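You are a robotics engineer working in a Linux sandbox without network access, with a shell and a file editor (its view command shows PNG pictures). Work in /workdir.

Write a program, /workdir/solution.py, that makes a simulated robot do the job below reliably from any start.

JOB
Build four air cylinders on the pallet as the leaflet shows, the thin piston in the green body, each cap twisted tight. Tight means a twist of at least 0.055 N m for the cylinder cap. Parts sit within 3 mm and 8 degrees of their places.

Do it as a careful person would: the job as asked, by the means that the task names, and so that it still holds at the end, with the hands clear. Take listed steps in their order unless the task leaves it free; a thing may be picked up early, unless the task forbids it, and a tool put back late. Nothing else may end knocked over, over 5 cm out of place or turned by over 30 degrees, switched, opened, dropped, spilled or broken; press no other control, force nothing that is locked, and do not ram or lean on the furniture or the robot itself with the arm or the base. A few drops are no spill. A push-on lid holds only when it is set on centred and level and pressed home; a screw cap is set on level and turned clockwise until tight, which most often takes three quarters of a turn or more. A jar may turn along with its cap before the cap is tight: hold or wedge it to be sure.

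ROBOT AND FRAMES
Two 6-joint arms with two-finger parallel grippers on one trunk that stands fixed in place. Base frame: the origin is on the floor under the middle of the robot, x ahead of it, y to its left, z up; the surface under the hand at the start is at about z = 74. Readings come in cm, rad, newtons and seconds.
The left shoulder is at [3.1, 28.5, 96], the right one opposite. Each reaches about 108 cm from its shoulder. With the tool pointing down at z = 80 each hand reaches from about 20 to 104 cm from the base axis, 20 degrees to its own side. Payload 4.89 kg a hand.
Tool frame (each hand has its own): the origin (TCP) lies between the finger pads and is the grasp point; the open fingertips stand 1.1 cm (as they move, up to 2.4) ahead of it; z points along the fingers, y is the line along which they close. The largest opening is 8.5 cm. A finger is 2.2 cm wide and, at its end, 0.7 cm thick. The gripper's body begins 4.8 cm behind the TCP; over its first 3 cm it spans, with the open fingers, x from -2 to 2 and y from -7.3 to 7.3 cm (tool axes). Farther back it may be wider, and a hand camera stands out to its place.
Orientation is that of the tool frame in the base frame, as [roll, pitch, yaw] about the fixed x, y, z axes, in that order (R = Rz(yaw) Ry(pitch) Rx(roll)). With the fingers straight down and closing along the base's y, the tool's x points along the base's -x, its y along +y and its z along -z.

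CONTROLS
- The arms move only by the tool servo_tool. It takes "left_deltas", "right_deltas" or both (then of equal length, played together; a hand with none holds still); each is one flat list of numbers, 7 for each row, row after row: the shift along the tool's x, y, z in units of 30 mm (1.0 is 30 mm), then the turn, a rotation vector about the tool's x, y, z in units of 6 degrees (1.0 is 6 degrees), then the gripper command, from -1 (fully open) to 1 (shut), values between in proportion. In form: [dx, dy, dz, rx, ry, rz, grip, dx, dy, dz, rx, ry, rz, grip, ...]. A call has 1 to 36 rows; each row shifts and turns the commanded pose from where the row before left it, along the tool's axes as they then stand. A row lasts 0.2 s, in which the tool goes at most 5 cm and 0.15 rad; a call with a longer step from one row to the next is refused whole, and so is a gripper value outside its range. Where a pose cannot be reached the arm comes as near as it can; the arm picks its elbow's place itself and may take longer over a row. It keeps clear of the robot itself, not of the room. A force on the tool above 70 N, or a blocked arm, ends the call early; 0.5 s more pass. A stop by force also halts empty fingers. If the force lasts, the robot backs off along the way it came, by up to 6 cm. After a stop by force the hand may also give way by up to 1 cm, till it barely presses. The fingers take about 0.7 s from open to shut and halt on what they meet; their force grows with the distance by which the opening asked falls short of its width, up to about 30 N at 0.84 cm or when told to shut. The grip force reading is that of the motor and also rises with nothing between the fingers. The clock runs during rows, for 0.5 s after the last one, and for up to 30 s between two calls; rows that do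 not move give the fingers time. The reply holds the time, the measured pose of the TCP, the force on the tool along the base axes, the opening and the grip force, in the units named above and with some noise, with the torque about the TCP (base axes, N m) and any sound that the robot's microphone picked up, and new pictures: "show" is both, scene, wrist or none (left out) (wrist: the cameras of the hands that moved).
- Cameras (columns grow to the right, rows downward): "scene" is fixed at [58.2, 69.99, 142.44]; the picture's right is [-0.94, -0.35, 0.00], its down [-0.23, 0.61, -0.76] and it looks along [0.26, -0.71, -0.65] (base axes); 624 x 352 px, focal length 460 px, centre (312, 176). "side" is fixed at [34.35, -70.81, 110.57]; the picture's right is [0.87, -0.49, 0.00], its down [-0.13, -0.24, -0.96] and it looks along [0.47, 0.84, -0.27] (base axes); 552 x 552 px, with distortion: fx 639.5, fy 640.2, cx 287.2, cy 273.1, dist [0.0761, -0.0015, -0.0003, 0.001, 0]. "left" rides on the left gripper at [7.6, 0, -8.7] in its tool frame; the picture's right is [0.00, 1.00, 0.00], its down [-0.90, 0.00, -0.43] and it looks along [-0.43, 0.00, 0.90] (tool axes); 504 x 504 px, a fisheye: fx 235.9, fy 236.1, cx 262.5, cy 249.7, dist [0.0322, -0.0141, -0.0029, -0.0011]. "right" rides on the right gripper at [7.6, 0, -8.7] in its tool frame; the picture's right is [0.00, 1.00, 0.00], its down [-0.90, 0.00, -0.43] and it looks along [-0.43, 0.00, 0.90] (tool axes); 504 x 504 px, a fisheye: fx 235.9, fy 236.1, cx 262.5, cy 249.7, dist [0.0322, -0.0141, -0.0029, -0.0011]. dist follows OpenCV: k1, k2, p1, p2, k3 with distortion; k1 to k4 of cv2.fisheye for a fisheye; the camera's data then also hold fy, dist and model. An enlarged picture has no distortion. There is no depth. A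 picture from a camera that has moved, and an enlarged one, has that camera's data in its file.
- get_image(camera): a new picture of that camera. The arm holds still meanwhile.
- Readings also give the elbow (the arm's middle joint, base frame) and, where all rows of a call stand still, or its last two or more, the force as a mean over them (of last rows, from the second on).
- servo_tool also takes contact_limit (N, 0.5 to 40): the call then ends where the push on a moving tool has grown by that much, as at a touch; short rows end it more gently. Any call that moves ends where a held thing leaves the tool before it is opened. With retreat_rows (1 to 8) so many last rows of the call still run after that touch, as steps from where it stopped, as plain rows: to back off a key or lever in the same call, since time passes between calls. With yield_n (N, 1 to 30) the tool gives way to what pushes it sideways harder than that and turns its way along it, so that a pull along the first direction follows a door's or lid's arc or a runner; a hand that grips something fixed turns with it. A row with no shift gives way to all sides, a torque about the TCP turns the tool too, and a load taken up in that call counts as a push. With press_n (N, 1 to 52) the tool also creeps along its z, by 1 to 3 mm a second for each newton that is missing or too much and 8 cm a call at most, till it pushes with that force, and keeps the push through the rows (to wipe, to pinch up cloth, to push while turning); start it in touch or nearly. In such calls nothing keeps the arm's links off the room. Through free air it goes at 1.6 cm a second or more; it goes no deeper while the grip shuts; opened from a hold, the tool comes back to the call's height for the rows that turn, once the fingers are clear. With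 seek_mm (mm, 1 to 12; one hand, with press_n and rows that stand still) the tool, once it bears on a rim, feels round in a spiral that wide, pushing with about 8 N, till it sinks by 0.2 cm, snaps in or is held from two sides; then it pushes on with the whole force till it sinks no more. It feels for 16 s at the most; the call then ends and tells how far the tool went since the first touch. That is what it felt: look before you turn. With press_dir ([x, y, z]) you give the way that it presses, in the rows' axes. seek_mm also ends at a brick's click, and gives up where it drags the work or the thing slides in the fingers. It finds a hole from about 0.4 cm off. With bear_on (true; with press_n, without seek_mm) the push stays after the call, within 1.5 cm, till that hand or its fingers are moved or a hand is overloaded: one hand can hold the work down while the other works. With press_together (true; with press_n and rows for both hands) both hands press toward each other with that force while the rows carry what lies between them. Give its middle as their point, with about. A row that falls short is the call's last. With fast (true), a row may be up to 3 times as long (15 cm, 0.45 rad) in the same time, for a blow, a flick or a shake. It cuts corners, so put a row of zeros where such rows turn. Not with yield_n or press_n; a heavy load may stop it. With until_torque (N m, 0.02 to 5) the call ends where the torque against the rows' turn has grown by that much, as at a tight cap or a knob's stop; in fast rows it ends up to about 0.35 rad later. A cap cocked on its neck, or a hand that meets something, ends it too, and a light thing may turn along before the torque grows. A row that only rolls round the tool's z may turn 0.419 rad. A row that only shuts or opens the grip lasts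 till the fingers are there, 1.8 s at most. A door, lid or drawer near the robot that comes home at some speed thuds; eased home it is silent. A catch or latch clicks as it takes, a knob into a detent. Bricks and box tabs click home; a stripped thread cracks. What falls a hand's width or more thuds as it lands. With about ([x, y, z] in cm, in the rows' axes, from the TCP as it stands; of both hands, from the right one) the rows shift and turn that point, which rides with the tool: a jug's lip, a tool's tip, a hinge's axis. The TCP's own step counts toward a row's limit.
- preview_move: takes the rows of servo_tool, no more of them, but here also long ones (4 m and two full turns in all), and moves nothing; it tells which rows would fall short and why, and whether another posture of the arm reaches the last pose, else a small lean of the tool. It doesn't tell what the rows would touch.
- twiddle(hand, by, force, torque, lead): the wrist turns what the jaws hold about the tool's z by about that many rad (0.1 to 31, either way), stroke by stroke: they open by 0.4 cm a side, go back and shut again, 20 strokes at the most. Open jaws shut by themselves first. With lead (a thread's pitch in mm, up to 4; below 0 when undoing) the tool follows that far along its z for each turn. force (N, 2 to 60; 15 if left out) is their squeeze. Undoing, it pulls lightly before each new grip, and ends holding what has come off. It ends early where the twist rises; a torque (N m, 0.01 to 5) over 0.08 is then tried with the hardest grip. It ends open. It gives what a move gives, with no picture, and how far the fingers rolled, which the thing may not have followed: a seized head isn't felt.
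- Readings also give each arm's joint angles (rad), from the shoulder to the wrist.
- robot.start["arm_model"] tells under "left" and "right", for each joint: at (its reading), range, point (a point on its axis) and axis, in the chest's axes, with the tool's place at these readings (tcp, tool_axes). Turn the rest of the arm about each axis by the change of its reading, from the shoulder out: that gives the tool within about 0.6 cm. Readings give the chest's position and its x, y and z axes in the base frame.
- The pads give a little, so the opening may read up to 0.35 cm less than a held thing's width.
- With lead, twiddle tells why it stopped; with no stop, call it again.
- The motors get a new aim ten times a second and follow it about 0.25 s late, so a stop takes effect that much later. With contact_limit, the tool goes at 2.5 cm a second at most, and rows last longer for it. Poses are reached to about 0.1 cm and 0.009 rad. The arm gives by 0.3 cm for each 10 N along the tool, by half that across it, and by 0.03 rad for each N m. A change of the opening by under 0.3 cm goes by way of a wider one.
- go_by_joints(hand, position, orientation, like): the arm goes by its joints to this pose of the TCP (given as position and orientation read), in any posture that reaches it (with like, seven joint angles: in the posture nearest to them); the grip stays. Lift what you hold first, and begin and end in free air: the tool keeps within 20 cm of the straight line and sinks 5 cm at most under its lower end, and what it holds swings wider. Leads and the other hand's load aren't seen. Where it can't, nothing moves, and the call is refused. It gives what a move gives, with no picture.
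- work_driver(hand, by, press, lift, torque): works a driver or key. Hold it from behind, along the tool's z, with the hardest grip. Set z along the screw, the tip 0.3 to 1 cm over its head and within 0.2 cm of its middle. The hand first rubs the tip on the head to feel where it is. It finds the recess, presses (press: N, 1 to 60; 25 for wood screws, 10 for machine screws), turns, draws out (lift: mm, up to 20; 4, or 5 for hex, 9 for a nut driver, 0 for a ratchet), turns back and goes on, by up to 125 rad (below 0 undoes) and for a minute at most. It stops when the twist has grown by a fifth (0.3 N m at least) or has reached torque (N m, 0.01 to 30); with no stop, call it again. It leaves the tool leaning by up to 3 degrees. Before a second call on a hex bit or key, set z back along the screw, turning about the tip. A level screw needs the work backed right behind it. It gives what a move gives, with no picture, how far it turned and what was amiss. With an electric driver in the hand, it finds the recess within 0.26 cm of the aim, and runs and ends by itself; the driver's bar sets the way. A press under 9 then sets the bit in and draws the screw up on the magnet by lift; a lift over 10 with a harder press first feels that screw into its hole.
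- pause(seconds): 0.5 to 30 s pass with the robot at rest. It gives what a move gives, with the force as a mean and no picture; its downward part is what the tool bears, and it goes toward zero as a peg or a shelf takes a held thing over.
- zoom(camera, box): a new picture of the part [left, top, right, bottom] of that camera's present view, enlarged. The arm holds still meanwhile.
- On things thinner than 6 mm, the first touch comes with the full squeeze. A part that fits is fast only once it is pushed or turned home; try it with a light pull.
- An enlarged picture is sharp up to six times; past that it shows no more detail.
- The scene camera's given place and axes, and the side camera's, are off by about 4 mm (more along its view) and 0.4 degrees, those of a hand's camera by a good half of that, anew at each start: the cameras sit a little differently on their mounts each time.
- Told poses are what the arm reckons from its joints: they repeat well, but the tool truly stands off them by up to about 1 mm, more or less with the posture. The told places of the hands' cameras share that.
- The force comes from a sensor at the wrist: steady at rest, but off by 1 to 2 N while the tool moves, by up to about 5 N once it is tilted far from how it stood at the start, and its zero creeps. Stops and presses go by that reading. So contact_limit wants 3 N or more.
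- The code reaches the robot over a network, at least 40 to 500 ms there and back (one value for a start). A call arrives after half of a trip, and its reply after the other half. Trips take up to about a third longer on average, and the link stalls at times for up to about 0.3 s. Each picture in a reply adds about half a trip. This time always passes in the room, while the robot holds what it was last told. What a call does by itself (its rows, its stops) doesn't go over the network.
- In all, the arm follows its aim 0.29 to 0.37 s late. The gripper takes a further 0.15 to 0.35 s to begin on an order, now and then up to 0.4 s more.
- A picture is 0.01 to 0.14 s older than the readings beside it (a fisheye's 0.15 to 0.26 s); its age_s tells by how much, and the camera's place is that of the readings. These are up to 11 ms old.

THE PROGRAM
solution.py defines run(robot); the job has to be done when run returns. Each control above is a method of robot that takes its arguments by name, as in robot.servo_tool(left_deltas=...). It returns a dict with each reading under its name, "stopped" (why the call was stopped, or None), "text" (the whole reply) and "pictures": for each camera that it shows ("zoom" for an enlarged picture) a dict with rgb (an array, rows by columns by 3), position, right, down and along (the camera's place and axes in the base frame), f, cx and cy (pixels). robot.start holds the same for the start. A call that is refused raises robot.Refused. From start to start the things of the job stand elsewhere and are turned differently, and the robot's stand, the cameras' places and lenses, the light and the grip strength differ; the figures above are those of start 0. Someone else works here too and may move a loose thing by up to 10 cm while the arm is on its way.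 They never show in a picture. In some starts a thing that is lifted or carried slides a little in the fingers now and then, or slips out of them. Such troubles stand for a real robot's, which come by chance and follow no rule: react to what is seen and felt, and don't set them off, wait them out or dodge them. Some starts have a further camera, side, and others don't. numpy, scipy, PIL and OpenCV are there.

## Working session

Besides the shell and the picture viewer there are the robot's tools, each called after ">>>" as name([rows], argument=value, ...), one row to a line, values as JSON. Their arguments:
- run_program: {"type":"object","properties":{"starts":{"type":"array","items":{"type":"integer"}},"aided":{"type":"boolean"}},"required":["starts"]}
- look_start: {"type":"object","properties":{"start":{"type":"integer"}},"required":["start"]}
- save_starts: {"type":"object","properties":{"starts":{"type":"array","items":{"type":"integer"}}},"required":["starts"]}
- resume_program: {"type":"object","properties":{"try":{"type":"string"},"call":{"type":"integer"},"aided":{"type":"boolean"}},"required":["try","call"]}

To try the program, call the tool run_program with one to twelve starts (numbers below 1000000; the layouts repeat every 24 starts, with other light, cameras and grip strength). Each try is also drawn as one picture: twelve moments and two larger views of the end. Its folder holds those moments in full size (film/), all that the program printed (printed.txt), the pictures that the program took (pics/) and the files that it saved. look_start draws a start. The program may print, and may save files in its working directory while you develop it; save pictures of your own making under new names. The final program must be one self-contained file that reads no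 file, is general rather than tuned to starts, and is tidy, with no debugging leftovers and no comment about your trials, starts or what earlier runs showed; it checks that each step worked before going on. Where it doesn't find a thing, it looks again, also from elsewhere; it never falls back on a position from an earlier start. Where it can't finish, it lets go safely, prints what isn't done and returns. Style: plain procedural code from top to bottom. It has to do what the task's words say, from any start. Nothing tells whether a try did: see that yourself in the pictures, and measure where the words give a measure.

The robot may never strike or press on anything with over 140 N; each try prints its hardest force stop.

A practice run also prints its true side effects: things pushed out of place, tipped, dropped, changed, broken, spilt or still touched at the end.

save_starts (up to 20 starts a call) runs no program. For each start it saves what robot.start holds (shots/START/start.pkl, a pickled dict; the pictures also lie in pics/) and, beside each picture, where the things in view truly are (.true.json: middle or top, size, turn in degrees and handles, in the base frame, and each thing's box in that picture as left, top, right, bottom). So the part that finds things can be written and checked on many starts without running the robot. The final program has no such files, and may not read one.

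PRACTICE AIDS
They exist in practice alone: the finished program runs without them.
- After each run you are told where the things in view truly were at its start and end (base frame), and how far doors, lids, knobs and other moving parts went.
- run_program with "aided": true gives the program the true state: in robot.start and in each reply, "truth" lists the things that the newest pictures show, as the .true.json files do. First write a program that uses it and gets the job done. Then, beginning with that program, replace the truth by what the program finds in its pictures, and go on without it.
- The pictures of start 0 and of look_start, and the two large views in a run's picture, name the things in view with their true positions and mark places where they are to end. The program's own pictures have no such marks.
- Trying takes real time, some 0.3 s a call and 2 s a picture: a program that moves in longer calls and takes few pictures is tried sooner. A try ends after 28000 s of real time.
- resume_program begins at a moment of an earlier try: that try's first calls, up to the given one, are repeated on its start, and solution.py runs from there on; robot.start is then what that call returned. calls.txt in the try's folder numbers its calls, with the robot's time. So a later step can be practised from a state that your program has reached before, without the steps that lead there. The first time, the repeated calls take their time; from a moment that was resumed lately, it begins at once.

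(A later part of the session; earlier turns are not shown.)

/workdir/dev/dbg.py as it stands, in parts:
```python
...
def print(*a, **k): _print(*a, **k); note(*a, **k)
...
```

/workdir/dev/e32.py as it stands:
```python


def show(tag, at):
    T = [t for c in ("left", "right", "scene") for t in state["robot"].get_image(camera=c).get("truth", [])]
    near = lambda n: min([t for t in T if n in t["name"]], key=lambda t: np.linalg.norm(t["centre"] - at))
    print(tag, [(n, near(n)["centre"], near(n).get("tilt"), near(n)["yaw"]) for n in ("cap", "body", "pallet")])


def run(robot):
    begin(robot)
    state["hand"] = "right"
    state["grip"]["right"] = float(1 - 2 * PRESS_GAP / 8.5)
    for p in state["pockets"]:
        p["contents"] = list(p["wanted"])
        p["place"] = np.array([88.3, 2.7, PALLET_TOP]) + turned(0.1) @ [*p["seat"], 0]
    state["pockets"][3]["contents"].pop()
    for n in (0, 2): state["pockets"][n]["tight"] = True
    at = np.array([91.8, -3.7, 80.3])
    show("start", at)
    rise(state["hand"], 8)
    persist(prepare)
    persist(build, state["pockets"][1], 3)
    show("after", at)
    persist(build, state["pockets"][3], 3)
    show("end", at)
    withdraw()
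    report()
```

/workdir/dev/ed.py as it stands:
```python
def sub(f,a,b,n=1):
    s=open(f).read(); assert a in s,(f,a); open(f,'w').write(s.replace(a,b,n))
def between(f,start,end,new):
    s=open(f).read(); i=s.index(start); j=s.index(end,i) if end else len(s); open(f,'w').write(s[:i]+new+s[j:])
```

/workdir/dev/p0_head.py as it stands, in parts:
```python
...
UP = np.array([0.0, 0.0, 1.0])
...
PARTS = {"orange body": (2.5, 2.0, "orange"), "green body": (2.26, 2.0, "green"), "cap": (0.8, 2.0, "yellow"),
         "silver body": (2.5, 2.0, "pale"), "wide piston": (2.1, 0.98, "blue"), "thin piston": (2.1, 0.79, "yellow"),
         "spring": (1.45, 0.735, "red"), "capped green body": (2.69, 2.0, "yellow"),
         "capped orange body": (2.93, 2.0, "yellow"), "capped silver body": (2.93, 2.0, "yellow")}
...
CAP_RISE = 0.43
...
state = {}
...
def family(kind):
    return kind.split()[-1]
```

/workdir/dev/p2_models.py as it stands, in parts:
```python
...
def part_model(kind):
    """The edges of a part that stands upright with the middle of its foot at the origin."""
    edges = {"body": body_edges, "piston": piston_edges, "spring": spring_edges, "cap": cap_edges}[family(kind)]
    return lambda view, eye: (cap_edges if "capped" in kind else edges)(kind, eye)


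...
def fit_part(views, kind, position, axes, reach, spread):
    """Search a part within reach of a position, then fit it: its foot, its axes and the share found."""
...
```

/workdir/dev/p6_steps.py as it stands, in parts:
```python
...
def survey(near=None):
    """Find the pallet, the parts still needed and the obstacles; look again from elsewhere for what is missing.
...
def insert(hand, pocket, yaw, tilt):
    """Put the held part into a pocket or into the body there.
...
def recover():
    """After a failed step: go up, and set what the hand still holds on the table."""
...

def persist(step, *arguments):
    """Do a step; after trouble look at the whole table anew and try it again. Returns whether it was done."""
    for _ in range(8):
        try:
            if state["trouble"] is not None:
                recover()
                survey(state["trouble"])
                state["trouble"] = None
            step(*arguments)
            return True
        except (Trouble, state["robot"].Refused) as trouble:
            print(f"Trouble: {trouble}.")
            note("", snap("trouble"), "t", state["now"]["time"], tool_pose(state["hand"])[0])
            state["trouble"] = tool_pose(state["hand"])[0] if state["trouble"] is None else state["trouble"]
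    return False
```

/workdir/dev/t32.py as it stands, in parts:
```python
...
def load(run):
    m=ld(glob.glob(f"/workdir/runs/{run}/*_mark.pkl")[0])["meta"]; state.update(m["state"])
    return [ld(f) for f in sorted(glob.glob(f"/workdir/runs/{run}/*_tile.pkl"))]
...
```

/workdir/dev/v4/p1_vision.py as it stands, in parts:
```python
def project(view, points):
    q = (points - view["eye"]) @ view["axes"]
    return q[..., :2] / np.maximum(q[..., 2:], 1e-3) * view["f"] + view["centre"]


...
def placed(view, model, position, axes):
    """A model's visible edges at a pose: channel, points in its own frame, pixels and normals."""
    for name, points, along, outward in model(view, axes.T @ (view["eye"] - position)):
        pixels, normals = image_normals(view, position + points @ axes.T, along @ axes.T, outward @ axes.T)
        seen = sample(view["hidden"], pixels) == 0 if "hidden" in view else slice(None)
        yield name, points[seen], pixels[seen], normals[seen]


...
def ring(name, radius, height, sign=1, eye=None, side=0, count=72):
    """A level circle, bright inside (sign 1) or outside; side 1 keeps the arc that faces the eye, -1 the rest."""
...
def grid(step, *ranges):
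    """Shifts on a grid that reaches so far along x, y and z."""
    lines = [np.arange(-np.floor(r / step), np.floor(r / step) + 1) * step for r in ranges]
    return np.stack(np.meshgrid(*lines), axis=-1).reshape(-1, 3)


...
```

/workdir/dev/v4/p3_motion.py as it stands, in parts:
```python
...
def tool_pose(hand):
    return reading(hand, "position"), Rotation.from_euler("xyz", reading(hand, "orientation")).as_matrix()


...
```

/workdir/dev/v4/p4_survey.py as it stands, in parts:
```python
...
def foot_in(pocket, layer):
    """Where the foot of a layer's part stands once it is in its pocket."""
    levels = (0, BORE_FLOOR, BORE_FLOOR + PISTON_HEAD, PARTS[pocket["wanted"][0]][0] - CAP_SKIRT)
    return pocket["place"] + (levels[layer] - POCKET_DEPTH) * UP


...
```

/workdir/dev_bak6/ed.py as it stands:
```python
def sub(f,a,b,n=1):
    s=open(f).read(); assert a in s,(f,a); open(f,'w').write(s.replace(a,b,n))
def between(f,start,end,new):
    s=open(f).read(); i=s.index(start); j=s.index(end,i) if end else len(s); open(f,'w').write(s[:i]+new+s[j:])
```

>>> resume_program(try="053_start306", call=452, aided=true)

```text
start 306: the program ran to its end; ended at 1623 s after 279 calls; force stops 0; side effects: none; picture: runs/060_start306/film.png
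truly, at the start (base frame, cm): assembly pallet middle [88.0, 1.9, 76.0], turned 4.0 degrees; wide-bore cylinder body middle [107.2, 20.6, 75.2], turned 70.0 degrees; wide piston middle [78.1, 10.0, 75.0], turned 125.0 degrees; coil spring middle [92.1, -32.2, 74.7], turned -10.0 degrees; narrow-bore cylinder body middle [73.3, 25.0, 75.1], turned -159.0 degrees; thin piston middle [86.0, -11.8, 75.0], turned 43.0 degrees; wide-bore cylinder body middle [88.7, 19.0, 75.2], turned -166.0 degrees; wide piston middle [73.6, 4.1, 75.0], turned 109.0 degrees; coil spring middle [90.1, -15.9, 74.7], turned -91.0 degrees; wide-bore cylinder body middle [82.3, 17.1, 75.2], turned -173.0 degrees; wide piston middle [69.4, 7.8, 75.0], turned 139.0 degrees; coil spring middle [71.3, -20.2, 74.7], turned 50.0 degrees; cylinder cap middle [88.2, -21.6, 74.4], turned -170.0 degrees; cylinder cap middle [81.7, -21.7, 74.4], turned -2.0 degrees; cylinder cap middle [76.3, -28.7, 74.4], turned -125.0 degrees; cylinder cap middle [78.0, -14.8, 74.4], turned 53.0 degrees
truly, at the end (base frame, cm): assembly pallet middle [88.3, 2.7, 76.0], turned 6.0 degrees; wide-bore cylinder body middle [85.6, -3.4, 78.7], turned 56.0 degrees; coil spring middle [85.6, -3.5, 78.9], turned -55.0 degrees; narrow-bore cylinder body middle [84.5, 8.0, 78.6], turned 159.0 degrees; wide-bore cylinder body middle [72.0, -0.3, 75.2], turned 125.0 degrees; wide piston middle [85.5, -3.5, 78.8], turned 64.0 degrees; wide-bore cylinder body middle [91.0, 8.7, 78.7], turned 141.0 degrees; cylinder cap middle [84.5, 8.0, 79.7], turned 137.0 degrees; cylinder cap middle [72.0, -0.3, 76.5], turned -30.0 degrees; cylinder cap middle [85.6, -3.4, 80.0], turned -171.0 degrees; cylinder cap middle [91.0, 8.7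, 80.0], turned 7.0 degrees; filter element middle [77.0, -42.5, 75.6], turned -90.0 degrees; swirl ring middle [75.5, -49.8, 74.6], turned -90.0 degrees; baffle nut middle [79.5, -35.5, 74.5], turned -90.0 degrees; valve poppet middle [75.2, -56.8, 74.9], turned -90.0 degrees; hex key set middle [72.5, 72.0, 91.4], turned -90.0 degrees
start [('cap', [92.2, -2.4, 80.4], 13, -30.0), ('body', [92.2, -2.7, 79.1], 13, 126.0), ('pallet', [88.3, 2.7, 76.0], 0, 6.0)]
Trouble: the capped silver body does not sit right in the fingers.
Trouble: the capped silver body is not seen leaning in its pocket.
Trouble: the capped silver body is not seen leaning in its pocket.
Trouble: the capped silver body is not seen leaning in its pocket.
Trouble: the capped silver body is not seen leaning in its pocket.
Trouble: the capped silver body is not seen leaning in its pocket.
Trouble: the capped silver body is not seen leaning in its pocket.
Trouble: the capped silver body is not seen leaning in its pocket.
after [('cap', [90.9, 8.7, 80.0], 0, 7.0), ('body', [85.6, -3.4, 78.7], 0, 101.0), ('pallet', [88.3, 2.7, 76.0], 0, 6.0)]
end [('cap', [85.6, -3.4, 80.0], 0, -171.0), ('body', [85.6, -3.4, 78.7], 0, 56.0), ('pallet', [88.3, 2.7, 76.0], 0, 6.0)]
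Cylinder 1 (orange body): done.
Cylinder 2 (silver body): not done: tightening.
Cylinder 3 (green body): done.
Cylinder 4 (orange body): done.
```

```bash
cd /workdir && cat $(ls -d runs/* | tail -1)/log.txt | cut -c1-200
```

```text
start [('cap', [92.2, -2.4, 80.4], 13, -30.0), ('body', [92.2, -2.7, 79.1], 13, 126.0), ('pallet', [88.3, 2.7, 76.0], 0, 6.0)]
calib left [0.128 0.076 0.211] 0.9839743589743589
calib right [-0.227  0.036  0.3  ] 0.9967948717948718
overview (38, 14, -10, -32) 0
pallet [88.095  2.671 78.04 ] 0.83
parts cap(76,-29)
hover [92.  -2.7 80.4] 1.5 55 right 15
#9   seated [0.391 0.541 0.045] [0.6 2.3] 0.30
#10   seated [ 0.193 -0.022  0.031] [-0.   0.7] 0.28
hover [92.  -2.7 79.9] 1.5 0 right 15
#11 RESEAT [ 0.18  -0.269  0.478] [ 2.1 12.9] 0.81
  room 1.9 left 0 20
  gap 3.96 3.7 20.0
#12   held [-0.132 -0.019  0.033] [0.4 0.3] 0.27 gap 3.96Trouble: the capped silver body does not sit right in the fingers.
#13 t 1132.5 [91.75 -2.71 85.69]
  set down [72.083 -0.296 73.984] 3.96
overview (38, 14, -10, -32) 0
pallet [88.117  2.643 78.04 ] 0.84
parts cap(76,-29)
hover [92.  -2.8 80.4] 1.5 55 right 15
#22   seated [0.433 0.537 0.004] [ 0.1 -0. ] 0.08
#23   seated [0.04  0.351 0.055] [-0.1 -0.4] 0.26
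hover [92.  -2.8 79.9] 1.5 0 right 15
#24 RESEAT [-0.638  0.787 -0.125] [ -6.  -11.8] 0.36
Trouble: the capped silver body is not seen leaning in its pocket.
#25 t 1195.1 [91.94 -2.78 84.6 ]
overview (38, 14, -10, -32) 0
pallet [88.08   2.634 78.04 ] 0.88
parts cap(76,-29)
hover [92.  -2.8 80.4] 1.5 55 right 15
#34   seated [ 0.388  0.541 -0.028] [-0.1  0.3] 0.14
#35   seated [ 0.052  0.351 -0.066] [0.6 0.2] 0.23
hover [92.  -2.8 79.9] 1.5 0 right 15
#36 RESEAT [-1.351  0.708 -0.066] [ 3.9 -8.5] 0.39
Trouble: the capped silver body is not seen leaning in its pocket.
#37 t 1245.4 [92.01 -2.82 84.51]
overview (38, 14, -10, -32) 0
pallet [88.128  2.632 78.04 ] 0.82
parts cap(76,-29)
hover [92.  -2.8 80.4] 1.5 55 right 15
#46   seated [ 0.383  0.658 -0.07 ] [0.1 0.2] 0.19
#47   seated [-0.029  0.426 -0.017] [-0.3 -0.6] 0.23
hover [92.  -2.8 79.9] 1.5 0 right 15
#48 RESEAT [-1.158  0.811 -0.067] [  1.1 -11.3] 0.40
Trouble: the capped silver body is not seen leaning in its pocket.
#49 t 1297.0 [92.01 -2.83 84.5 ]
overview (38, 14, -10, -32) 0
pallet [88.095  2.638 78.04 ] 0.87
parts cap(76,-29)
hover [92.  -2.8 80.4] 1.5 55 right 15
#58   seated [ 0.426  0.59  -0.03 ] [-0.1  0.1] 0.15
#59   seated [ 0.038  0.487 -0.017] [0.4 0.3] 0.29
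hover [92.  -2.8 79.9] 1.5 0 right 15
#60 RESEAT [-1.622 -0.468  0.001] [6.7 5.3] 0.37
Trouble: the capped silver body is not seen leaning in its pocket.
#61 t 1350.9 [91.97 -2.81 84.59]
overview (38, 14, -10, -32) 0
pallet [88.121  2.668 78.04 ] 0.83
parts cap(76,-29)
hover [92.  -2.7 80.4] 1.5 55 right 15
#70   seated [0.307 0.603 0.011] [-0.1 -0. ] 0.08
#71   seated [ 0.06   0.394 -0.006] [-0.1 -0.3] 0.26
hover [92.  -2.7 79.9] 1.5 0 right 15
#72 RESEAT [-1.334 -0.623 -0.089] [2.9 8.9] 0.37
Trouble: the capped silver body is not seen leaning in its pocket.
#73 t 1399.9 [91.99 -2.75 84.52]
overview (38, 14, -10, -32) 0
pallet [88.12   2.643 78.04 ] 0.86
parts cap(76,-29)
hover [92.  -2.8 80.4] 1.5 55 right 15
#82   seated [ 0.352  0.599 -0.001] [ 0.1 -0.1] 0.17
#83   seated [0.001 0.399 0.012] [-0.1 -0.4] 0.25
hover [92.  -2.8 79.9] 1.5 0 right 15
#84 RESEAT [-1.36  -0.613 -0.063] [3.6 8. ] 0.35
Trouble: the capped silver body is not seen leaning in its pocket.
#85 t 1451.1 [92.07 -2.88 84.5 ]
overview (38, 14, -10, -32) 0
pallet [88.109  2.649 78.04 ] 0.85
parts cap(76,-29)
hover [92.  -2.8 80.4] 1.5 55 right 15
#94   seated [ 0.325  0.628 -0.051] [0.  0.2] 0.16
#95   seated [ 0.07  -0.45   0.012] [0.1 0. ] 0.23
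hover [92.  -2.8 79.9] 1.5 0 right 15
#96 RESEAT [-1.193  0.735 -0.073] [  1.8 -10.3] 0.36
Trouble: the capped silver body is not seen leaning in its pocket.
#97 t 1503.9 [92.04 -2.8  84.55]
after [('cap', [90.9, 8.7, 80.0], 0, 7.0), ('body', [85.6, -3.4, 78.7], 0, 101.0), ('pallet', [88.3, 2.7, 76.0], 0, 6.0)]
overview (38, 14, -10, -32) 0
pallet [88.12  2.65 78.04] 0.84
parts cap(76,-29)
ADD cap [ 76.3 -28.6] -> [85.4 -3.4] room 1.5 right tilt 0.0 yaws -25 10 via None t 1540.2
#106   see cap [ 76.355 -28.692  74.001] 0.74
#107   see cap [ 76.37  -28.687  74.03 ] 0.74
  gap 3.92 4.0 17.8
#108   held [ 0.005 -0.001  0.003] [ 0.1 -0.2] 0.78 gap 3.92  mouth [ 0.182  0.032 -0.003] 0.97
#109   held [-0.002  0.001 -0.001] [ 0.1 -0.2] 0.74 gap 3.92  mouth [ 0.018  0.034 -0.004] 0.92
  miss [ 0.02  -0.01  -0.014]
  sunk [ 0.04   0.02  -0.344] [ 0.2 -0.1  1.5]
  bear 6 0 [85.63 -3.36 82.14] [-0.8  -0.2   6.   -0.01] 3.92
  bear 6 25 [85.64 -3.35 82.13] [-1.3   0.4   6.1   0.01] 3.92
#110   seated [0.06  0.009 0.074] [ 0.1 -0.1] 0.76
hover [85.7 -3.4 80.4] 1.5 35 right 0
#111   seated [ 0.009 -0.017  0.023] [0.1 0.1] 0.72
  zero [-0.1    0.233  0.7    0.006] touch [-0.076 -0.032  0.06 ]
  bear 18 0 [85.61 -3.4  82.79] [-3.6  -1.7  17.8   0.01] 1.08
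  bear 33 0 [85.59 -3.37 82.79] [-4.4   -2.1   32.5    0.002] 1.08
  bear 46 0 [85.6  -3.38 82.78] [-7.3   -4.2   46.4    0.013] 1.12
  bear 46 35 [85.58 -3.4  82.76] [-3.6    0.1   46.5    0.119] 1.16
  bear 46 7 [85.59 -3.36 82.76] [-2.3   -0.3   46.1    0.111] 1.12
  bear 46 7 [85.58 -3.36 82.76] [-2.3   -1.    46.7    0.081] 1.12
  bear 46 7 [85.57 -3.37 82.76] [-1.6   -0.5   46.7    0.091] 1.12
  twists [ 0.004 -0.004  0.006  0.113  0.104  0.075  0.084]
#112   seated [-0.081 -0.068  0.068] [ 0.1 -0.1] 0.71
end [('cap', [85.6, -3.4, 80.0], 0, -171.0), ('body', [85.6, -3.4, 78.7], 0, 56.0), ('pallet', [88.3, 2.7, 76.0], 0, 6.0)]
Cylinder 1 (orange body): done.
Cylinder 2 (silver body): not done: tightening.
Cylinder 3 (green body): done.
Cylinder 4 (orange body): done.
```

```bash
cd /workdir && cat > dev/t48.py <<'EOF'
import pickle,sys,cv2,numpy as np,glob
exec("\n".join(open(f).read() for f in sorted(glob.glob('/workdir/dev/p[0-9]_*.py'))))
def note(*a,**k): pass
v=pickle.load(open('/workdir/runs/060_start306/012_ins.pkl','rb')); v['rgb']=v['rgb'].astype(np.float32)
m=v['meta']; pos,ax=m['pose']; held=m['held']; foot=pos+ax@held['foot']; A=ax@held['axes']
im=v['rgb'].copy()
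for name,pts,pix,n in placed(v,part_model(held['kind']),foot,A):
    for p in pix: cv2.circle(im,tuple(np.rint(p).astype(int)),1,(255,0,0),-1)
for reach in (0.2,0.5):
    f,a,s=fit_part([v],held['kind'],foot,A,reach,(0.15,0.1,0.15,0.03,0.03)); print(f-foot,a[:,2],s)
for name,pts,pix,n in placed(v,part_model(held['kind']),f,a):
    for p in pix: cv2.circle(im,tuple(np.rint(p).astype(int)),1,(0,0,255),-1)
w=pickle.load(open('/workdir/runs/060_start306/011_lean.pkl','rb'))
cv2.imwrite('/tmp/a.png',np.hstack([im,w['rgb']])[...,::-1])
EOF
python3 dev/t48.py
```

```text
[-0.13178898 -0.01873724  0.03254856] [0.00700647 0.00528425 0.99996149] 0.26605504587155965
[-0.45515248  0.00330629 -0.00403925] [-2.39172248e-03  9.97470502e-04  9.99996642e-01] 0.28703703703703703[ WARN:0@0.604] global loadsave.cpp:1063 imwrite_ Unsupported depth image for selected encoder is fallbacked to CV_8U.
```

View /tmp/a.png

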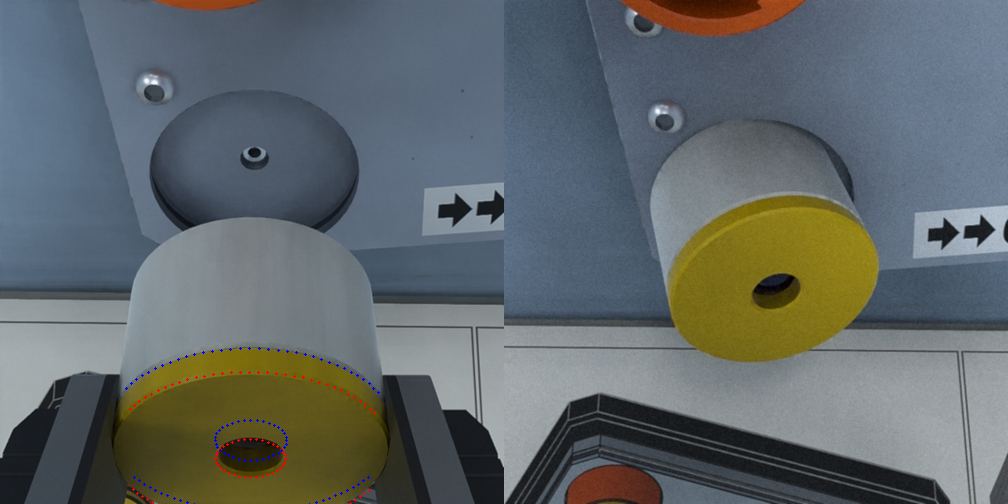

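```bash
cd /workdir && cp dev/v4/p2_models.py dev/p2_models.py && python3 - <<'EOF'
import sys; sys.path.insert(0,'/workdir/dev')
from ed import *
D='/workdir/dev/'
between(D+'p2_models.py','def part_model(kind):','def top_model','''def capped_edges(kind, eye):
    top, radius, colour = PARTS[kind]
    return [ring(colour, radius, top - 0.04, 1, eye, -1, 108), ring(colour, radius, top - CAP_RISE, 1, eye, 1, 108),
            ring(colour, 0.5, top - 0.02, -1, count=36), ring(PARTS[kind.split(" ", 1)[1]][2], radius, 0.03, 1, eye, 1)]


def part_model(kind):
    """The edges of a part that stands upright with the middle of its foot at the origin."""
    edges = {"body": body_edges, "piston": piston_edges, "spring": spring_edges, "cap": cap_edges}[family(kind)]
    return lambda view, eye: (capped_edges if "capped" in kind else edges)(kind, eye)


''')
EOF
cat > dev/t49.py <<'EOF'
import pickle,sys,cv2,numpy as np,glob,time
np.set_printoptions(precision=3,suppress=True,linewidth=200)
exec("\n".join(open(f).read() for f in sorted(glob.glob('/workdir/dev/p[0-9]_*.py'))))
def note(*a,**k): pass
def load(f):
    v=pickle.load(open(f,'rb')); v['rgb']=v['rgb'].astype(np.float32); return v
def draw(v,kind,f,a):
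    im=v['rgb'].astype(np.uint8)
    for name,pts,pix,n in placed(v,part_model(kind),f,a):
        for p in pix: cv2.circle(im,tuple(np.rint(p).astype(int)),1,(255,0,0),-1)
    return im
v=load('/workdir/runs/060_start306/012_ins.pkl')
m=v['meta']; pos,ax=m['pose']; held=m['held']; foot=pos+ax@held['foot']; A=ax@held['axes']; kind=held['kind']
f,a,s=fit_part([v],kind,foot,A,0.2,(0.15,0.1,0.15,0.03,0.03)); print(f-foot,np.degrees(a[:2,2]),s)
ims=[draw(v,kind,f,a)]
for name in ['011_lean','024_lean']:
    w=load('/workdir/runs/060_start306/%s.pkl'%name); place=foot_in(w['meta']['pockets'][1],0); t=time.time()
    fits = [fit_part([w], kind, place, lean, 1.5, (1, 1, 0.5, 0.15, 0.15)) for lean in Rotation.from_rotvec(grid(0.15, 0.31, 0.31, 0)).as_matrix()]
    for f,a,s in sorted(fits,key=lambda f:f[2])[-6:]: print(f-place,np.degrees(a[:2,2]),s)
    print(time.time()-t); ims.append(draw(w,kind,f,a))
cv2.imwrite('/tmp/a.png',np.hstack(ims[:2])[...,::-1])
# seated capped cylinders of all colours
for fn in sorted(glob.glob('/workdir/runs/051_start278/*_done.pkl'))[-8:]:
    w=load(fn); c=w['eye']+0
    P=min(w['meta']['pockets'],key=lambda p:np.linalg.norm(project(w,p['place']+2*UP)-252))
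    if len(P['contents'])<3: continue
    k='capped '+P['wanted'][0]; place=foot_in(P,0)
    f,a,s=fit_part([w],k,place,np.eye(3),0.6,(1,1,.5,.05,.05)); print(k,f-place,np.degrees(a[:2,2]),s)
EOF
python3 dev/t49.py
```

```text
[-0.095 -0.004 -0.004] [1.13  0.088] 0.6573426573426573
[ 0.153 -0.108  0.249] [6.208 9.745] 0.42045454545454547
[ 0.615 -0.026 -0.059] [2.382 8.297] 0.45714285714285713
[ 0.937 -0.384 -0.125] [-1.441 15.469] 0.4659090909090909
[ 0.418 -0.384 -0.032] [ 8.982 15.402] 0.4659090909090909
[ 0.134 -0.279  0.505] [ 3.198 13.146] 0.8342857142857143
[ 0.136 -0.277  0.504] [ 3.202 13.093] 0.84
0.5972487926483154
[-1.934 -0.195  0.096] [11.699 -1.886] 0.32571428571428573
[-1.572 -0.454  0.058] [-7.66  16.117] 0.3352601156069364
[-1.443 -0.589 -0.148] [10.087  8.976] 0.3522727272727273
[-1.484 -0.733  0.037] [ 9.63  11.962] 0.35428571428571426
[-1.538  0.876  0.159] [  9.109 -12.657] 0.36
[-1.537  0.71  -0.037] [10.322 -9.171] 0.3977272727272727
0.5870580673217773
capped orange body [0.022 0.045 0.042] [ 0.826 -0.086] 0.6724137931034483
capped orange body [-0.013 -0.006  0.018] [0.855 0.337] 0.6490066225165563
capped orange body [-0.108  0.013  0.014] [ 0.816 -0.427] 0.6954022988505747
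capped silver body [0.064 0.029 0.023] [ 0.606 -0.189] 0.72
capped silver body [0.005 0.032 0.034] [0.361 0.269] 0.7028571428571428
capped silver body [0.181 0.017 0.02 ] [0.467 0.302] 0.6818181818181818
capped silver body [ 0.208 -0.004  0.038] [0.335 0.289] 0.7045454545454546
capped silver body [ 0.06   0.033 -0.001] [0.689 0.017] 0.7028571428571428
```

View /tmp/a.png

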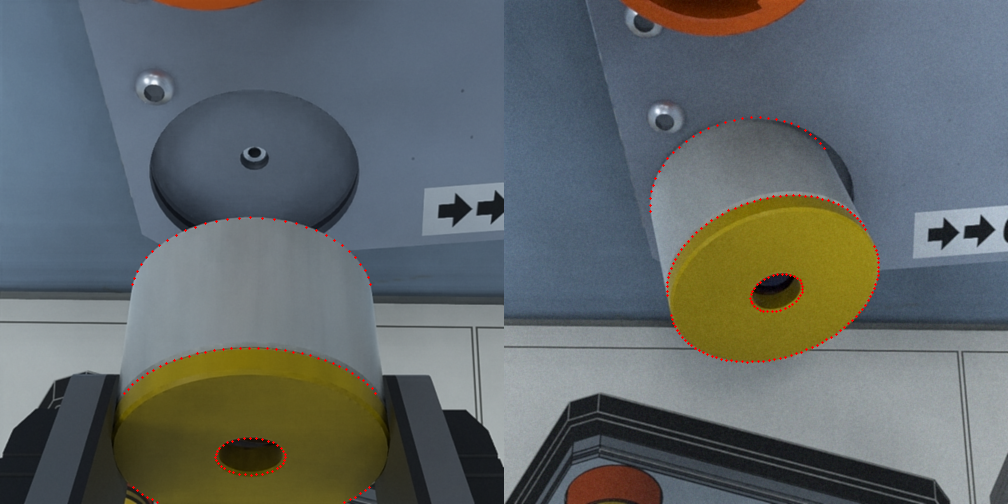

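```bash
cd /workdir && sed -i 's/grid(0.15, 0.31, 0.31, 0)).as_matrix()/grid(0.1, 0.45, 0.45, 0)).as_matrix()/' dev/p6_steps.py dev/t49.py && sed -i 's/top - CAP_RISE, 1, eye, 1, 108)/top - 0.41, 1, eye, 1, 108)/' dev/p2_models.py && python3 dev/t49.py && python3 - <<'EOF'
import sys; sys.path.insert(0,'/workdir/dev')
from ed import *
sub('/workdir/dev/e32.py','''    persist(build, state["pockets"][3], 3)
    show("end", at)
''','')
sub('/workdir/dev/e32.py','''def run(robot):''','''def persist(step, *arguments):
    for _ in range(3):
        try:
            if state["trouble"] is not None:
                recover()
                survey(state["trouble"])
                state["trouble"] = None
            step(*arguments)
            return True
        except (Trouble, state["robot"].Refused) as trouble:
            print(f"Trouble: {trouble}.")
            state["trouble"] = tool_pose(state["hand"])[0] if state["trouble"] is None else state["trouble"]
    return False


def run(robot):''')
EOF
dev/mk2.sh dev/e32.py
```

```text
[-0.092 -0.004 -0.003] [0.799 0.098] 0.6408450704225352
[ 0.139 -0.275  0.503] [ 2.922 13.044] 0.8228571428571428
[ 0.14  -0.277  0.504] [ 2.897 13.073] 0.8285714285714286
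[ 0.141 -0.276  0.503] [ 2.899 13.039] 0.8285714285714286
[ 0.14  -0.275  0.504] [ 2.912 13.008] 0.8285714285714286
[ 0.14  -0.277  0.503] [ 2.909 13.076] 0.8285714285714286
[ 0.138 -0.276  0.506] [ 2.889 13.067] 0.8295454545454546
2.0004138946533203
[-1.267  0.316 -0.054] [-18.743  -6.569] 0.3253012048192771
[-1.307 -0.786  0.006] [ 6.791 13.238] 0.32571428571428573
[-1.271  0.998 -0.015] [ 22.885 -16.949] 0.327683615819209
[-1.311  0.537 -0.032] [-13.21  -14.084] 0.3313953488372093
[-1.405  0.783 -0.053] [  8.359 -10.904] 0.37142857142857144
[-1.479 -0.414 -0.246] [10.031  4.868] 0.3806818181818182
1.9576716423034668
capped orange body [0.024 0.046 0.046] [ 0.605 -0.086] 0.6551724137931034
capped orange body [-0.013 -0.007  0.025] [0.71  0.237] 0.631578947368421
capped orange body [-0.103  0.01   0.016] [ 0.582 -0.334] 0.6551724137931034
capped silver body [0.059 0.029 0.031] [ 0.4   -0.198] 0.6971428571428572
capped silver body [-0.002  0.022  0.048] [0.29  0.123] 0.6971428571428572
capped silver body [0.178 0.013 0.027] [0.336 0.125] 0.6761363636363636
capped silver body [ 0.203 -0.012  0.049] [0.24  0.135] 0.6931818181818182
capped silver body [0.055 0.031 0.008] [ 0.502 -0.004] 0.6914285714285714
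```

>>> resume_program(try="053_start306", call=452, aided=true)

```text
start 306: the program ran to its end; ended at 1312 s after 135 calls; force stops 0; side effects: none; picture: runs/061_start306/film.png
truly, at the start (base frame, cm): assembly pallet middle [88.0, 1.9, 76.0], turned 4.0 degrees; wide-bore cylinder body middle [107.2, 20.6, 75.2], turned 70.0 degrees; wide piston middle [78.1, 10.0, 75.0], turned 125.0 degrees; coil spring middle [92.1, -32.2, 74.7], turned -10.0 degrees; narrow-bore cylinder body middle [73.3, 25.0, 75.1], turned -159.0 degrees; thin piston middle [86.0, -11.8, 75.0], turned 43.0 degrees; wide-bore cylinder body middle [88.7, 19.0, 75.2], turned -166.0 degrees; wide piston middle [73.6, 4.1, 75.0], turned 109.0 degrees; coil spring middle [90.1, -15.9, 74.7], turned -91.0 degrees; wide-bore cylinder body middle [82.3, 17.1, 75.2], turned -173.0 degrees; wide piston middle [69.4, 7.8, 75.0], turned 139.0 degrees; coil spring middle [71.3, -20.2, 74.7], turned 50.0 degrees; cylinder cap middle [88.2, -21.6, 74.4], turned -170.0 degrees; cylinder cap middle [81.7, -21.7, 74.4], turned -2.0 degrees; cylinder cap middle [76.3, -28.7, 74.4], turned -125.0 degrees; cylinder cap middle [78.0, -14.8, 74.4], turned 53.0 degrees
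truly, at the end (base frame, cm): assembly pallet middle [88.5, 2.7, 76.0], turned 7.0 degrees; wide-bore cylinder body middle [85.9, -3.4, 78.7], turned 101.0 degrees; narrow-bore cylinder body middle [84.6, 7.9, 78.6], turned 160.0 degrees; wide-bore cylinder body middle [92.3, -2.7, 78.7], turned 15.0 degrees; wide-bore cylinder body middle [91.1, 8.7, 78.7], turned 141.0 degrees; wide piston middle [92.4, -2.7, 78.8], turned 26.0 degrees; coil spring middle [92.4, -2.8, 78.9], turned -58.0 degrees; cylinder cap middle [84.6, 7.9, 79.7], turned 138.0 degrees; cylinder cap middle [92.3, -2.7, 80.0], turned -142.0 degrees; cylinder cap middle [76.3, -28.7, 74.4], turned -125.0 degrees; cylinder cap middle [91.1, 8.7, 80.0], turned 7.0 degrees; filter element middle [77.0, -42.5, 75.6], turned -90.0 degrees; swirl ring middle [75.5, -49.8, 74.6], turned -90.0 degrees; baffle nut middle [79.5, -35.5, 74.5], turned -90.0 degrees; valve poppet middle [75.2, -56.8, 74.9], turned -90.0 degrees; hex key set middle [72.5, 72.0, 91.4], turned -90.0 degrees
start [('cap', [92.2, -2.4, 80.4], 13, -30.0), ('body', [92.2, -2.7, 79.1], 13, 126.0), ('pallet', [88.3, 2.7, 76.0], 0, 6.0)]
Trouble: the cap was not in its place.
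Trouble: the cap did not come tight.
Trouble: the cap did not come tight.
after [('cap', [92.3, -2.7, 80.0], 0, -142.0), ('body', [92.3, -2.7, 78.7], 0, 15.0), ('pallet', [88.5, 2.7, 76.0], 0, 7.0)]
Cylinder 1 (orange body): done.
Cylinder 2 (silver body): not done: tightening.
Cylinder 3 (green body): done.
Cylinder 4 (orange body): not done: cap, tightening.
```

```bash
cd /workdir && cat $(ls -d runs/* | tail -1)/log.txt | cut -c1-200
```

```text
start [('cap', [92.2, -2.4, 80.4], 13, -30.0), ('body', [92.2, -2.7, 79.1], 13, 126.0), ('pallet', [88.3, 2.7, 76.0], 0, 6.0)]
calib left [0.128 0.076 0.212] 0.9839743589743589
calib right [-0.227  0.036  0.3  ] 0.9967948717948718
overview (38, 14, -10, -32) 0
pallet [88.096  2.63  78.04 ] 0.85
parts cap(76,-29)
hover [92.  -2.8 80.4] 1.5 55 right 15
#9   seated [0.345 0.48  0.207] [-0.4  1.3] 0.42
#10   seated [ 0.259  0.614 -0.042] [ 0.6 -0.1] 0.26
hover [92.  -2.8 79.9] 1.5 0 right 15
#11 RESEAT [ 0.166 -0.193  0.499] [ 2.8 12.9] 0.82
  room 1.9 left 0 20
  gap 4.0 3.7 20.0
#12   held [-0.053 -0.002 -0.02 ] [ 0.1 -0.1] 0.66 gap 4.0  mouth [ 0.176  0.093 -0.007] 1.00
#13   held [-0.    -0.     0.003] [ 0.1 -0.1] 0.70 gap 4.0  mouth [0.022 0.004 0.001] 0.97
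  miss [ 0.012 -0.021  0.022]
  sunk [ 0.022 -0.041  0.012] [-0.4  2.2 -0.5]
  sought {'press_n': 4} [ 0.014 -0.039 -0.017] [-2.8  3.   3.8] left joints allow a turn about the tool's z of: [3.316, -2.618]
  sought {'press_n': 7, 'seek_mm': 3} [ 0.102  0.066 -0.637] [0.1 1.  0. ] left joints allow a turn about the tool's z of: [3.316, -2.618] | the left tool went since the first touch: [0.1, 0.14, -0.62
#14   seated [ 0.13   0.065 -0.006] [0.5 0.1] 0.71
Trouble: the cap was not in its place.
overview (38, 14, -10, -32) 0
pallet [88.217  2.567 78.04 ] 0.85
parts cap(76,-29)
hover [92.1 -2.8 80.4] 1.5 55 right 15
#23   seated [0.165 0.191 0.046] [-0.1  0.1] 0.81
  zero [ 0.133  0.133  0.833 -0.017] touch [-0.003 -0.002  0.078]
  bear 18 0 [92.61 -2.23 82.98] [-2.4 -3.1 16.7  0. ] 1.08
  bear 33 0 [92.64 -2.25 82.95] [-5.4   -3.5   32.2   -0.011] 1.08
  bear 46 0 [92.69 -2.25 82.94] [-6.9   -5.8   44.1   -0.026] 1.08
  bear 46 35 [92.83 -2.43 82.92] [-3.    -1.7   45.     0.067] 1.12
  bear 46 7 [92.85 -2.42 82.92] [-2.7    0.    45.3    0.036] 1.2
  bear 46 7 [92.86 -2.54 82.93] [-0.9    1.    46.3    0.026] 1.16
  bear 46 7 [92.87 -2.59 82.93] [-0.6    1.1   46.3    0.006] 1.16
  bear 46 7 [92.89 -2.66 82.93] [-1.2    1.4   46.     0.028] 1.2
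  bear 46 7 [92.87 -2.71 82.92] [ 0.3    1.    46.9    0.016] 1.2
  twists [ 0.017  0.005 -0.009  0.084  0.052  0.043  0.023  0.045  0.033]
Trouble: the cap did not come tight.
overview (38, 14, -10, -32) 0
pallet [88.286  2.611 78.04 ] 0.85
parts cap(76,-29)
hover [92.2 -2.8 80.4] 1.5 60 right 15
#32   seated [0.109 0.1   0.039] [0. 0.] 0.79
  zero [ 0.4    0.3    0.6   -0.014] touch [ 0.021 -0.003  0.038]
  bear 18 0 [92.66 -2.22 82.97] [-1.5   -1.7   15.9   -0.019] 1.08
  bear 33 0 [92.7  -2.2  82.95] [-4.6 -3.1 32.  -0. ] 1.12
  bear 46 0 [92.72 -2.2  82.93] [-6.8   -5.4   44.3   -0.019] 1.16
  bear 46 35 [92.9  -2.41 82.93] [-3.1   -0.5   45.5    0.055] 1.16
  bear 46 7 [92.92 -2.45 82.93] [-2.5   -0.1   46.5    0.005] 1.16
  bear 46 7 [92.89 -2.51 82.92] [ 0.     1.1   46.2    0.006] 1.16
  bear 46 7 [92.92 -2.59 82.94] [-0.4    0.9   45.5    0.046] 1.16
  bear 46 7 [92.93 -2.63 82.95] [-1.     0.7   45.1    0.065] 1.16
  bear 46 7 [92.9  -2.68 82.95] [-0.4    0.4   45.5    0.012] 1.16
  twists [-0.005  0.014 -0.005  0.069  0.019  0.02   0.06   0.079  0.027]
Trouble: the cap did not come tight.
after [('cap', [92.3, -2.7, 80.0], 0, -142.0), ('body', [92.3, -2.7, 78.7], 0, 15.0), ('pallet', [88.5, 2.7, 76.0], 0, 7.0)]
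Cylinder 1 (orange body): done.
Cylinder 2 (silver body): not done: tightening.
Cylinder 3 (green body): done.
Cylinder 4 (orange body): not done: cap, tightening.
```

```bash
cd /workdir && for r in 054 055 056 057; do echo == $r; cat runs/${r}_start306/printed.txt | cut -c1-220 | head -14; done; grep -n "" runs/061_start306/calls.txt | sed -n 520,590p | awk '{print $1,$2,$4}' | tr '\n' ';'
```

```text
== 054
top [91.763 -3.715 80.232] [49.944 14.496] [ 0.241  1.19   0.     0.555  1.955  1.424 -0.614]
touch tip [0.01 0.   0.19] [50.  14.5] F [0.5  0.5  1.5  0.02] T [-0.1   0.15  0.  ] gap 1.12 cap [ 0.04  0.02 -0.23] [[88.1, 1.8, 76.0]]
18 0 tip [0.05 0.05 0.14] [49.9 14.5] F [-5.4   -3.2   15.5    0.001] T [-0.23  0.26 -0.03] gap 1.12 cap [ 0.04  0.12 -0.23] [[88.1, 1.8, 76.0]]
33 0 tip [0.09 0.04 0.11] [49.9 14.8] F [-6.6   -4.    31.4    0.011] T [-0.17  0.37 -0.02] gap 1.12 cap [ 0.14  0.12 -0.33] [[88.1, 1.8, 76.1]]
46 0 tip [0.12 0.04 0.09] [49.9 15. ] F [-7.6   -4.7   44.3    0.011] T [-0.25  0.51 -0.02] gap 1.16 cap [ 0.14  0.12 -0.33] [[88.1, 1.9, 76.1]]
46 35 tip [ 0.26  0.24 -0.45] [15.3 15.3] F [ 2.1    3.5   34.4   -0.004] T [-0.05  0.31 -0.04] gap 3.64 cap [-0.06  0.02 -0.33] [[88.1, 1.9, 76.0]]
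46 7 tip [ 0.44  0.38 -4.51] [ 8. 15.] F [ 3.     5.7    9.7   -0.113] T [ 0.18  0.17 -0.17] gap 8.56 cap [-0.36 -0.18 -0.23] [[87.9, 1.7, 76.0]]
46 7 tip [ 0.86  0.19 -5.03] [ 1.5 15.3] F [-3.     1.2   35.2    0.275] T [-0.81  0.2   0.23] gap 8.2 cap [ 0.04 -0.18 -0.23] [[88.0, 1.7, 76.2]]
46 7 tip [ 1.2   0.04 -5.04] [-4.9 15.8] F [ 2.4    0.7   44.3    0.552] T [-1.    0.27  0.52] gap 8.2 cap [ 0.04 -0.28 -0.23] [[88.3, 1.9, 76.2]]
46 7 tip [ 1.38 -0.13 -5.05] [-11.8  16. ] F [ 9.9    1.4   44.5    0.811] T [-1.02  0.29  0.75] gap 8.2 cap [ 0.14 -0.28 -0.23] [[89.2, 2.2, 76.0]]
46 7 tip [ 1.48 -0.27 -5.05] [-18.8  16. ] F [11.1   2.1  46.5   0.79] T [-0.95  0.44  0.69] gap 8.24 cap [ 0.24 -0.28 -0.23] [[89.8, 2.4, 76.0]]
up tip [ 1.54 -0.23 -1.5 ] [-18.8  16. ] F [-0.2   -0.1   -0.6   -0.009] T [ 0.    0.04 -0.03] gap 3.88 cap [0.64 0.12 0.47] [[90.2, 2.6, 76.0]]
== 055
0 46 0 7/-0.06/0.0/0.13 6/0.09/0.0/0.14 4/0.08/0.0/0.14 5/0.11/0.0/0.16 3/0.07/0.0/0.16 1/0.05/0.0/0.16 0/0.06/0.0/0.14 [91.7, -3.7, 80.0] [None, None]
0 46 0.6 10/-0.00/0.0/0.11 2/0.08/0.0/0.09 1/0.06/0.0/0.09 2/0.07/0.0/0.11 3/-0.01/0.0/0.11 2/0.01/0.0/0.12 2/0.04/0.0/0.12 [91.8, -3.6, 80.0] [None, None]
0 46 -0.6 4/-0.02/0.0/0.15 7/0.13/0.0/0.13 5/0.09/0.0/0.12 6/0.15/0.0/0.17 6/0.12/0.0/0.12 6/0.11/0.0/0.12 6/0.13/0.0/0.10 [91.9, -3.7, 80.0] [None, None]
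0 52 0 7/-0.04/0.0/0.15 4/0.18/0.0/0.19 3/0.13/0.0/0.16 3/0.18/0.0/0.16 3/0.15/0.0/0.19 2/0.12/0.0/0.19 5/0.09/0.0/0.16 [91.9, -3.7, 80.0] [None, None]
1.1 38 0 8/0.01/1.1/0.10 4/0.05/1.1/0.10 2/0.05/1.2/0.10 3/0.06/1.1/0.09 2/0.07/1.2/0.09 3/0.03/1.1/0.09 1/0.04/1.1/0.09 [91.9, -3.7, 80.0] [None, None]
0.5 46 0 8/0.02/0.5/0.09 4/0.10/0.4/0.10 4/0.06/0.4/0.10 2/0.03/0.4/0.11 3/0.05/0.4/0.11 2/0.06/0.4/0.10 1/0.09/0.4/0.10 [92.0, -3.7, 80.0] [None, None]
1.1 46 0 8/-0.01/1.1/0.10 6/0.12/1.3/0.12 4/0.00/1.2/0.10 5/0.09/1.0/0.11 1/0.07/1.1/0.11 2/0.08/1.1/0.12 1/0.06/1.1/0.12 [92.1, -3.6, 80.0] [None, None]
{'name': 'cylinder cap', 'centre': [92.1, -3.6, 80.0], 'size': [4.0, 4.0, 0.8], 'yaw': 69.0, 'tilt': 0, 'foot_top_z': [79.5, 80.4]}
== 056
[3.0, 137.0]
0 46 -0.5 5/-0.05/0.0/0.09 2/0.14/0.0/0.14 3/0.07/0.0/0.13 4/0.08/0.0/0.14 5/0.10/0.0/0.13 4/0.10/0.0/0.14 3/0.09/0.0/0.11 [91.8, -3.8, 80.0] [-44.0, 113.0]
0 46 0 7/-0.02/0.0/0.09 5/0.10/0.0/0.13 4/0.03/0.0/0.14 5/0.10/0.0/0.14 4/0.12/0.0/0.13 4/0.09/0.0/0.13 2/0.09/0.0/0.14 [92.0, -3.6, 81.9] [-86.0, 71.0]
0 46 -0.5 5/-0.00/0.0/0.14 6/-0.02/0.0/0.26 10/-0.06/0.0/0.48 [92.7, -3.7, 80.6] [-42.0, 114.0]
0 50 -0.7 10/-0.12/0.0/0.36 [92.7, -3.5, 80.6] [-43.0, 114.0]
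0 50 -0.3 7/-0.04/0.0/0.27 10/-0.01/0.0/0.53 [92.9, -3.8, 80.6] [-54.0, 102.0]
0 50 0 10/-0.01/0.0/0.40 [92.9, -3.6, 80.6] [-54.0, 102.0]
0 50 0.5 8/-0.06/0.0/0.33 [92.8, -3.6, 80.6] [-54.0, 102.0]
0 50 -0.5 13/-0.10/0.0/0.37 [92.9, -3.4, 80.6] [-55.0, 102.0]
1.1 46 0 9/-0.02/1.6/0.52 [97.8, -3.5, 76.0] [-88.0, 92.0]
== 057
-0.7 15 4/-0.08/0.12 5/0.10/0.16 4/0.06/0.17 6/0.11/0.16 7/0.12/0.17 7/0.12/0.18 7/0.13/0.18 [91.8, -3.8, 80.0] [48. 26.]
-0.7 15 3/-0.07/0.13 9/0.12/0.20 11/0.15/0.25 12/0.17/0.33 [91.8, -3.8, 80.0] [23. 23.]
-0.9 15 3/-0.05/0.11 9/0.09/0.24 9/0.07/0.26 11/0.14/0.32 [91.7, -3.7, 80.0] [26. 26.]
-0.7 20 5/-0.08/0.14 9/0.12/0.22 8/0.13/0.24 11/0.12/0.26 12/0.19/0.28 12/0.17/0.28 12/0.23/0.32 [91.5, -3.8, 80.0] [31. 31.]
-0.9 20 4/-0.12/0.17 11/0.10/0.25 11/0.08/0.29 13/0.15/0.34 [91.6, -3.8, 80.0] [25. 25.]
-0.7 10 3/-0.00/0.10 5/0.07/0.13 3/0.03/0.16 3/0.07/0.15 5/0.14/0.16 6/0.07/0.14 6/0.13/0.14 [91.6, -4.0, 80.0] [32. 31.]
-0.7 20 4/-0.04/0.13 10/0.14/0.21 10/0.15/0.26 13/0.23/0.33 [91.6, -4.0, 80.0] [24. 25.]
0.7 15 10/-0.02/0.07 9/0.06/0.08 6/0.03/0.08 4/0.03/0.09 3/0.05/0.10 3/0.00/0.09 2/0.01/0.08 [91.6, -3.9, 80.0] [30. 29.]
0.9 20 10/-0.04/0.14 8/0.05/0.11 5/0.01/0.11 3/0.07/0.13 3/0.01/0.13 2/0.01/0.13 2/0.04/0.12 [91.6, -3.8, 80.0] [29. 29.]
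-0.5 15 5/-0.05/0.12 5/0.07/0.11 4/0.07/0.12 5/0.08/0.13 6/0.11/0.12 6/0.11/0.14 5/0.06/0.13 [91.8, -3.9, 80.0] [28. 28.]
520:520 1173.4 servo_tool;521:521 1177.9 servo_tool;522:522 1178.2 zoom;523:523 1178.7 zoom;524:524 1182.2 servo_tool;525:525 1182.5 zoom;526:526 1183.0 zoom;527:527 1188.9 servo_tool;528:528 1193.0 servo_tool;529:529 1193.3 zoom;530:530 1195.2 servo_tool;531:531 1196.5 pause;532:532 1197.8 pause;533:533 1199.2 pause;534:534 1201.8 servo_tool;535:535 1203.7 servo_tool;536:536 1205.5 servo_tool;537:537 1207.3 servo_tool;538:538 1211.1 servo_tool;539:539 1213.0 servo_tool;540:540 1214.8 servo_tool;541:541 1216.7 servo_tool;542:542 1218.7 servo_tool;543:543 1220.5 servo_tool;544:544 1222.8 servo_tool;545:545 1224.4 servo_tool;546:546 1226.9 servo_tool;547:547 1228.4 servo_tool;548:548 1233.8 servo_tool;549:549 1237.7 servo_tool;550:550 1238.1 zoom;551:551 1238.6 zoom;552:552 1242.0 servo_tool;553:553 1242.3 zoom;554:554 1242.8 zoom;555:555 1247.5 servo_tool;556:556 1249.7 servo_tool;557:557 1254.2 servo_tool;558:558 1254.5 zoom;559:559 1255.0 zoom;560:560 1258.4 servo_tool;561:561 1258.8 zoom;562:562 1259.2 zoom;563:563 1265.1 servo_tool;564:564 1269.2 servo_tool;565:565 1269.6 zoom;566:566 1271.4 servo_tool;567:567 1272.8 pause;568:568 1274.1 pause;569:569 1275.5 pause;570:570 1278.0 servo_tool;571:571 1279.9 servo_tool;572:572 1281.7 servo_tool;573:573 1283.5 servo_tool;574:574 1287.6 servo_tool;575:575 1289.5 servo_tool;576:576 1291.2 servo_tool;577:577 1293.2 servo_tool;578:578 1295.1 servo_tool;579:579 1297.1 servo_tool;580:580 1299.3 servo_tool;581:581 1301.0 servo_tool;582:582 1301.3 get_image;583:583 1301.8 get_image;584:584 1302.3 get_image;585:585 1304.9 servo_tool;586:586 1306.3 servo_tool;587:587 1311.7 servo_tool;
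```

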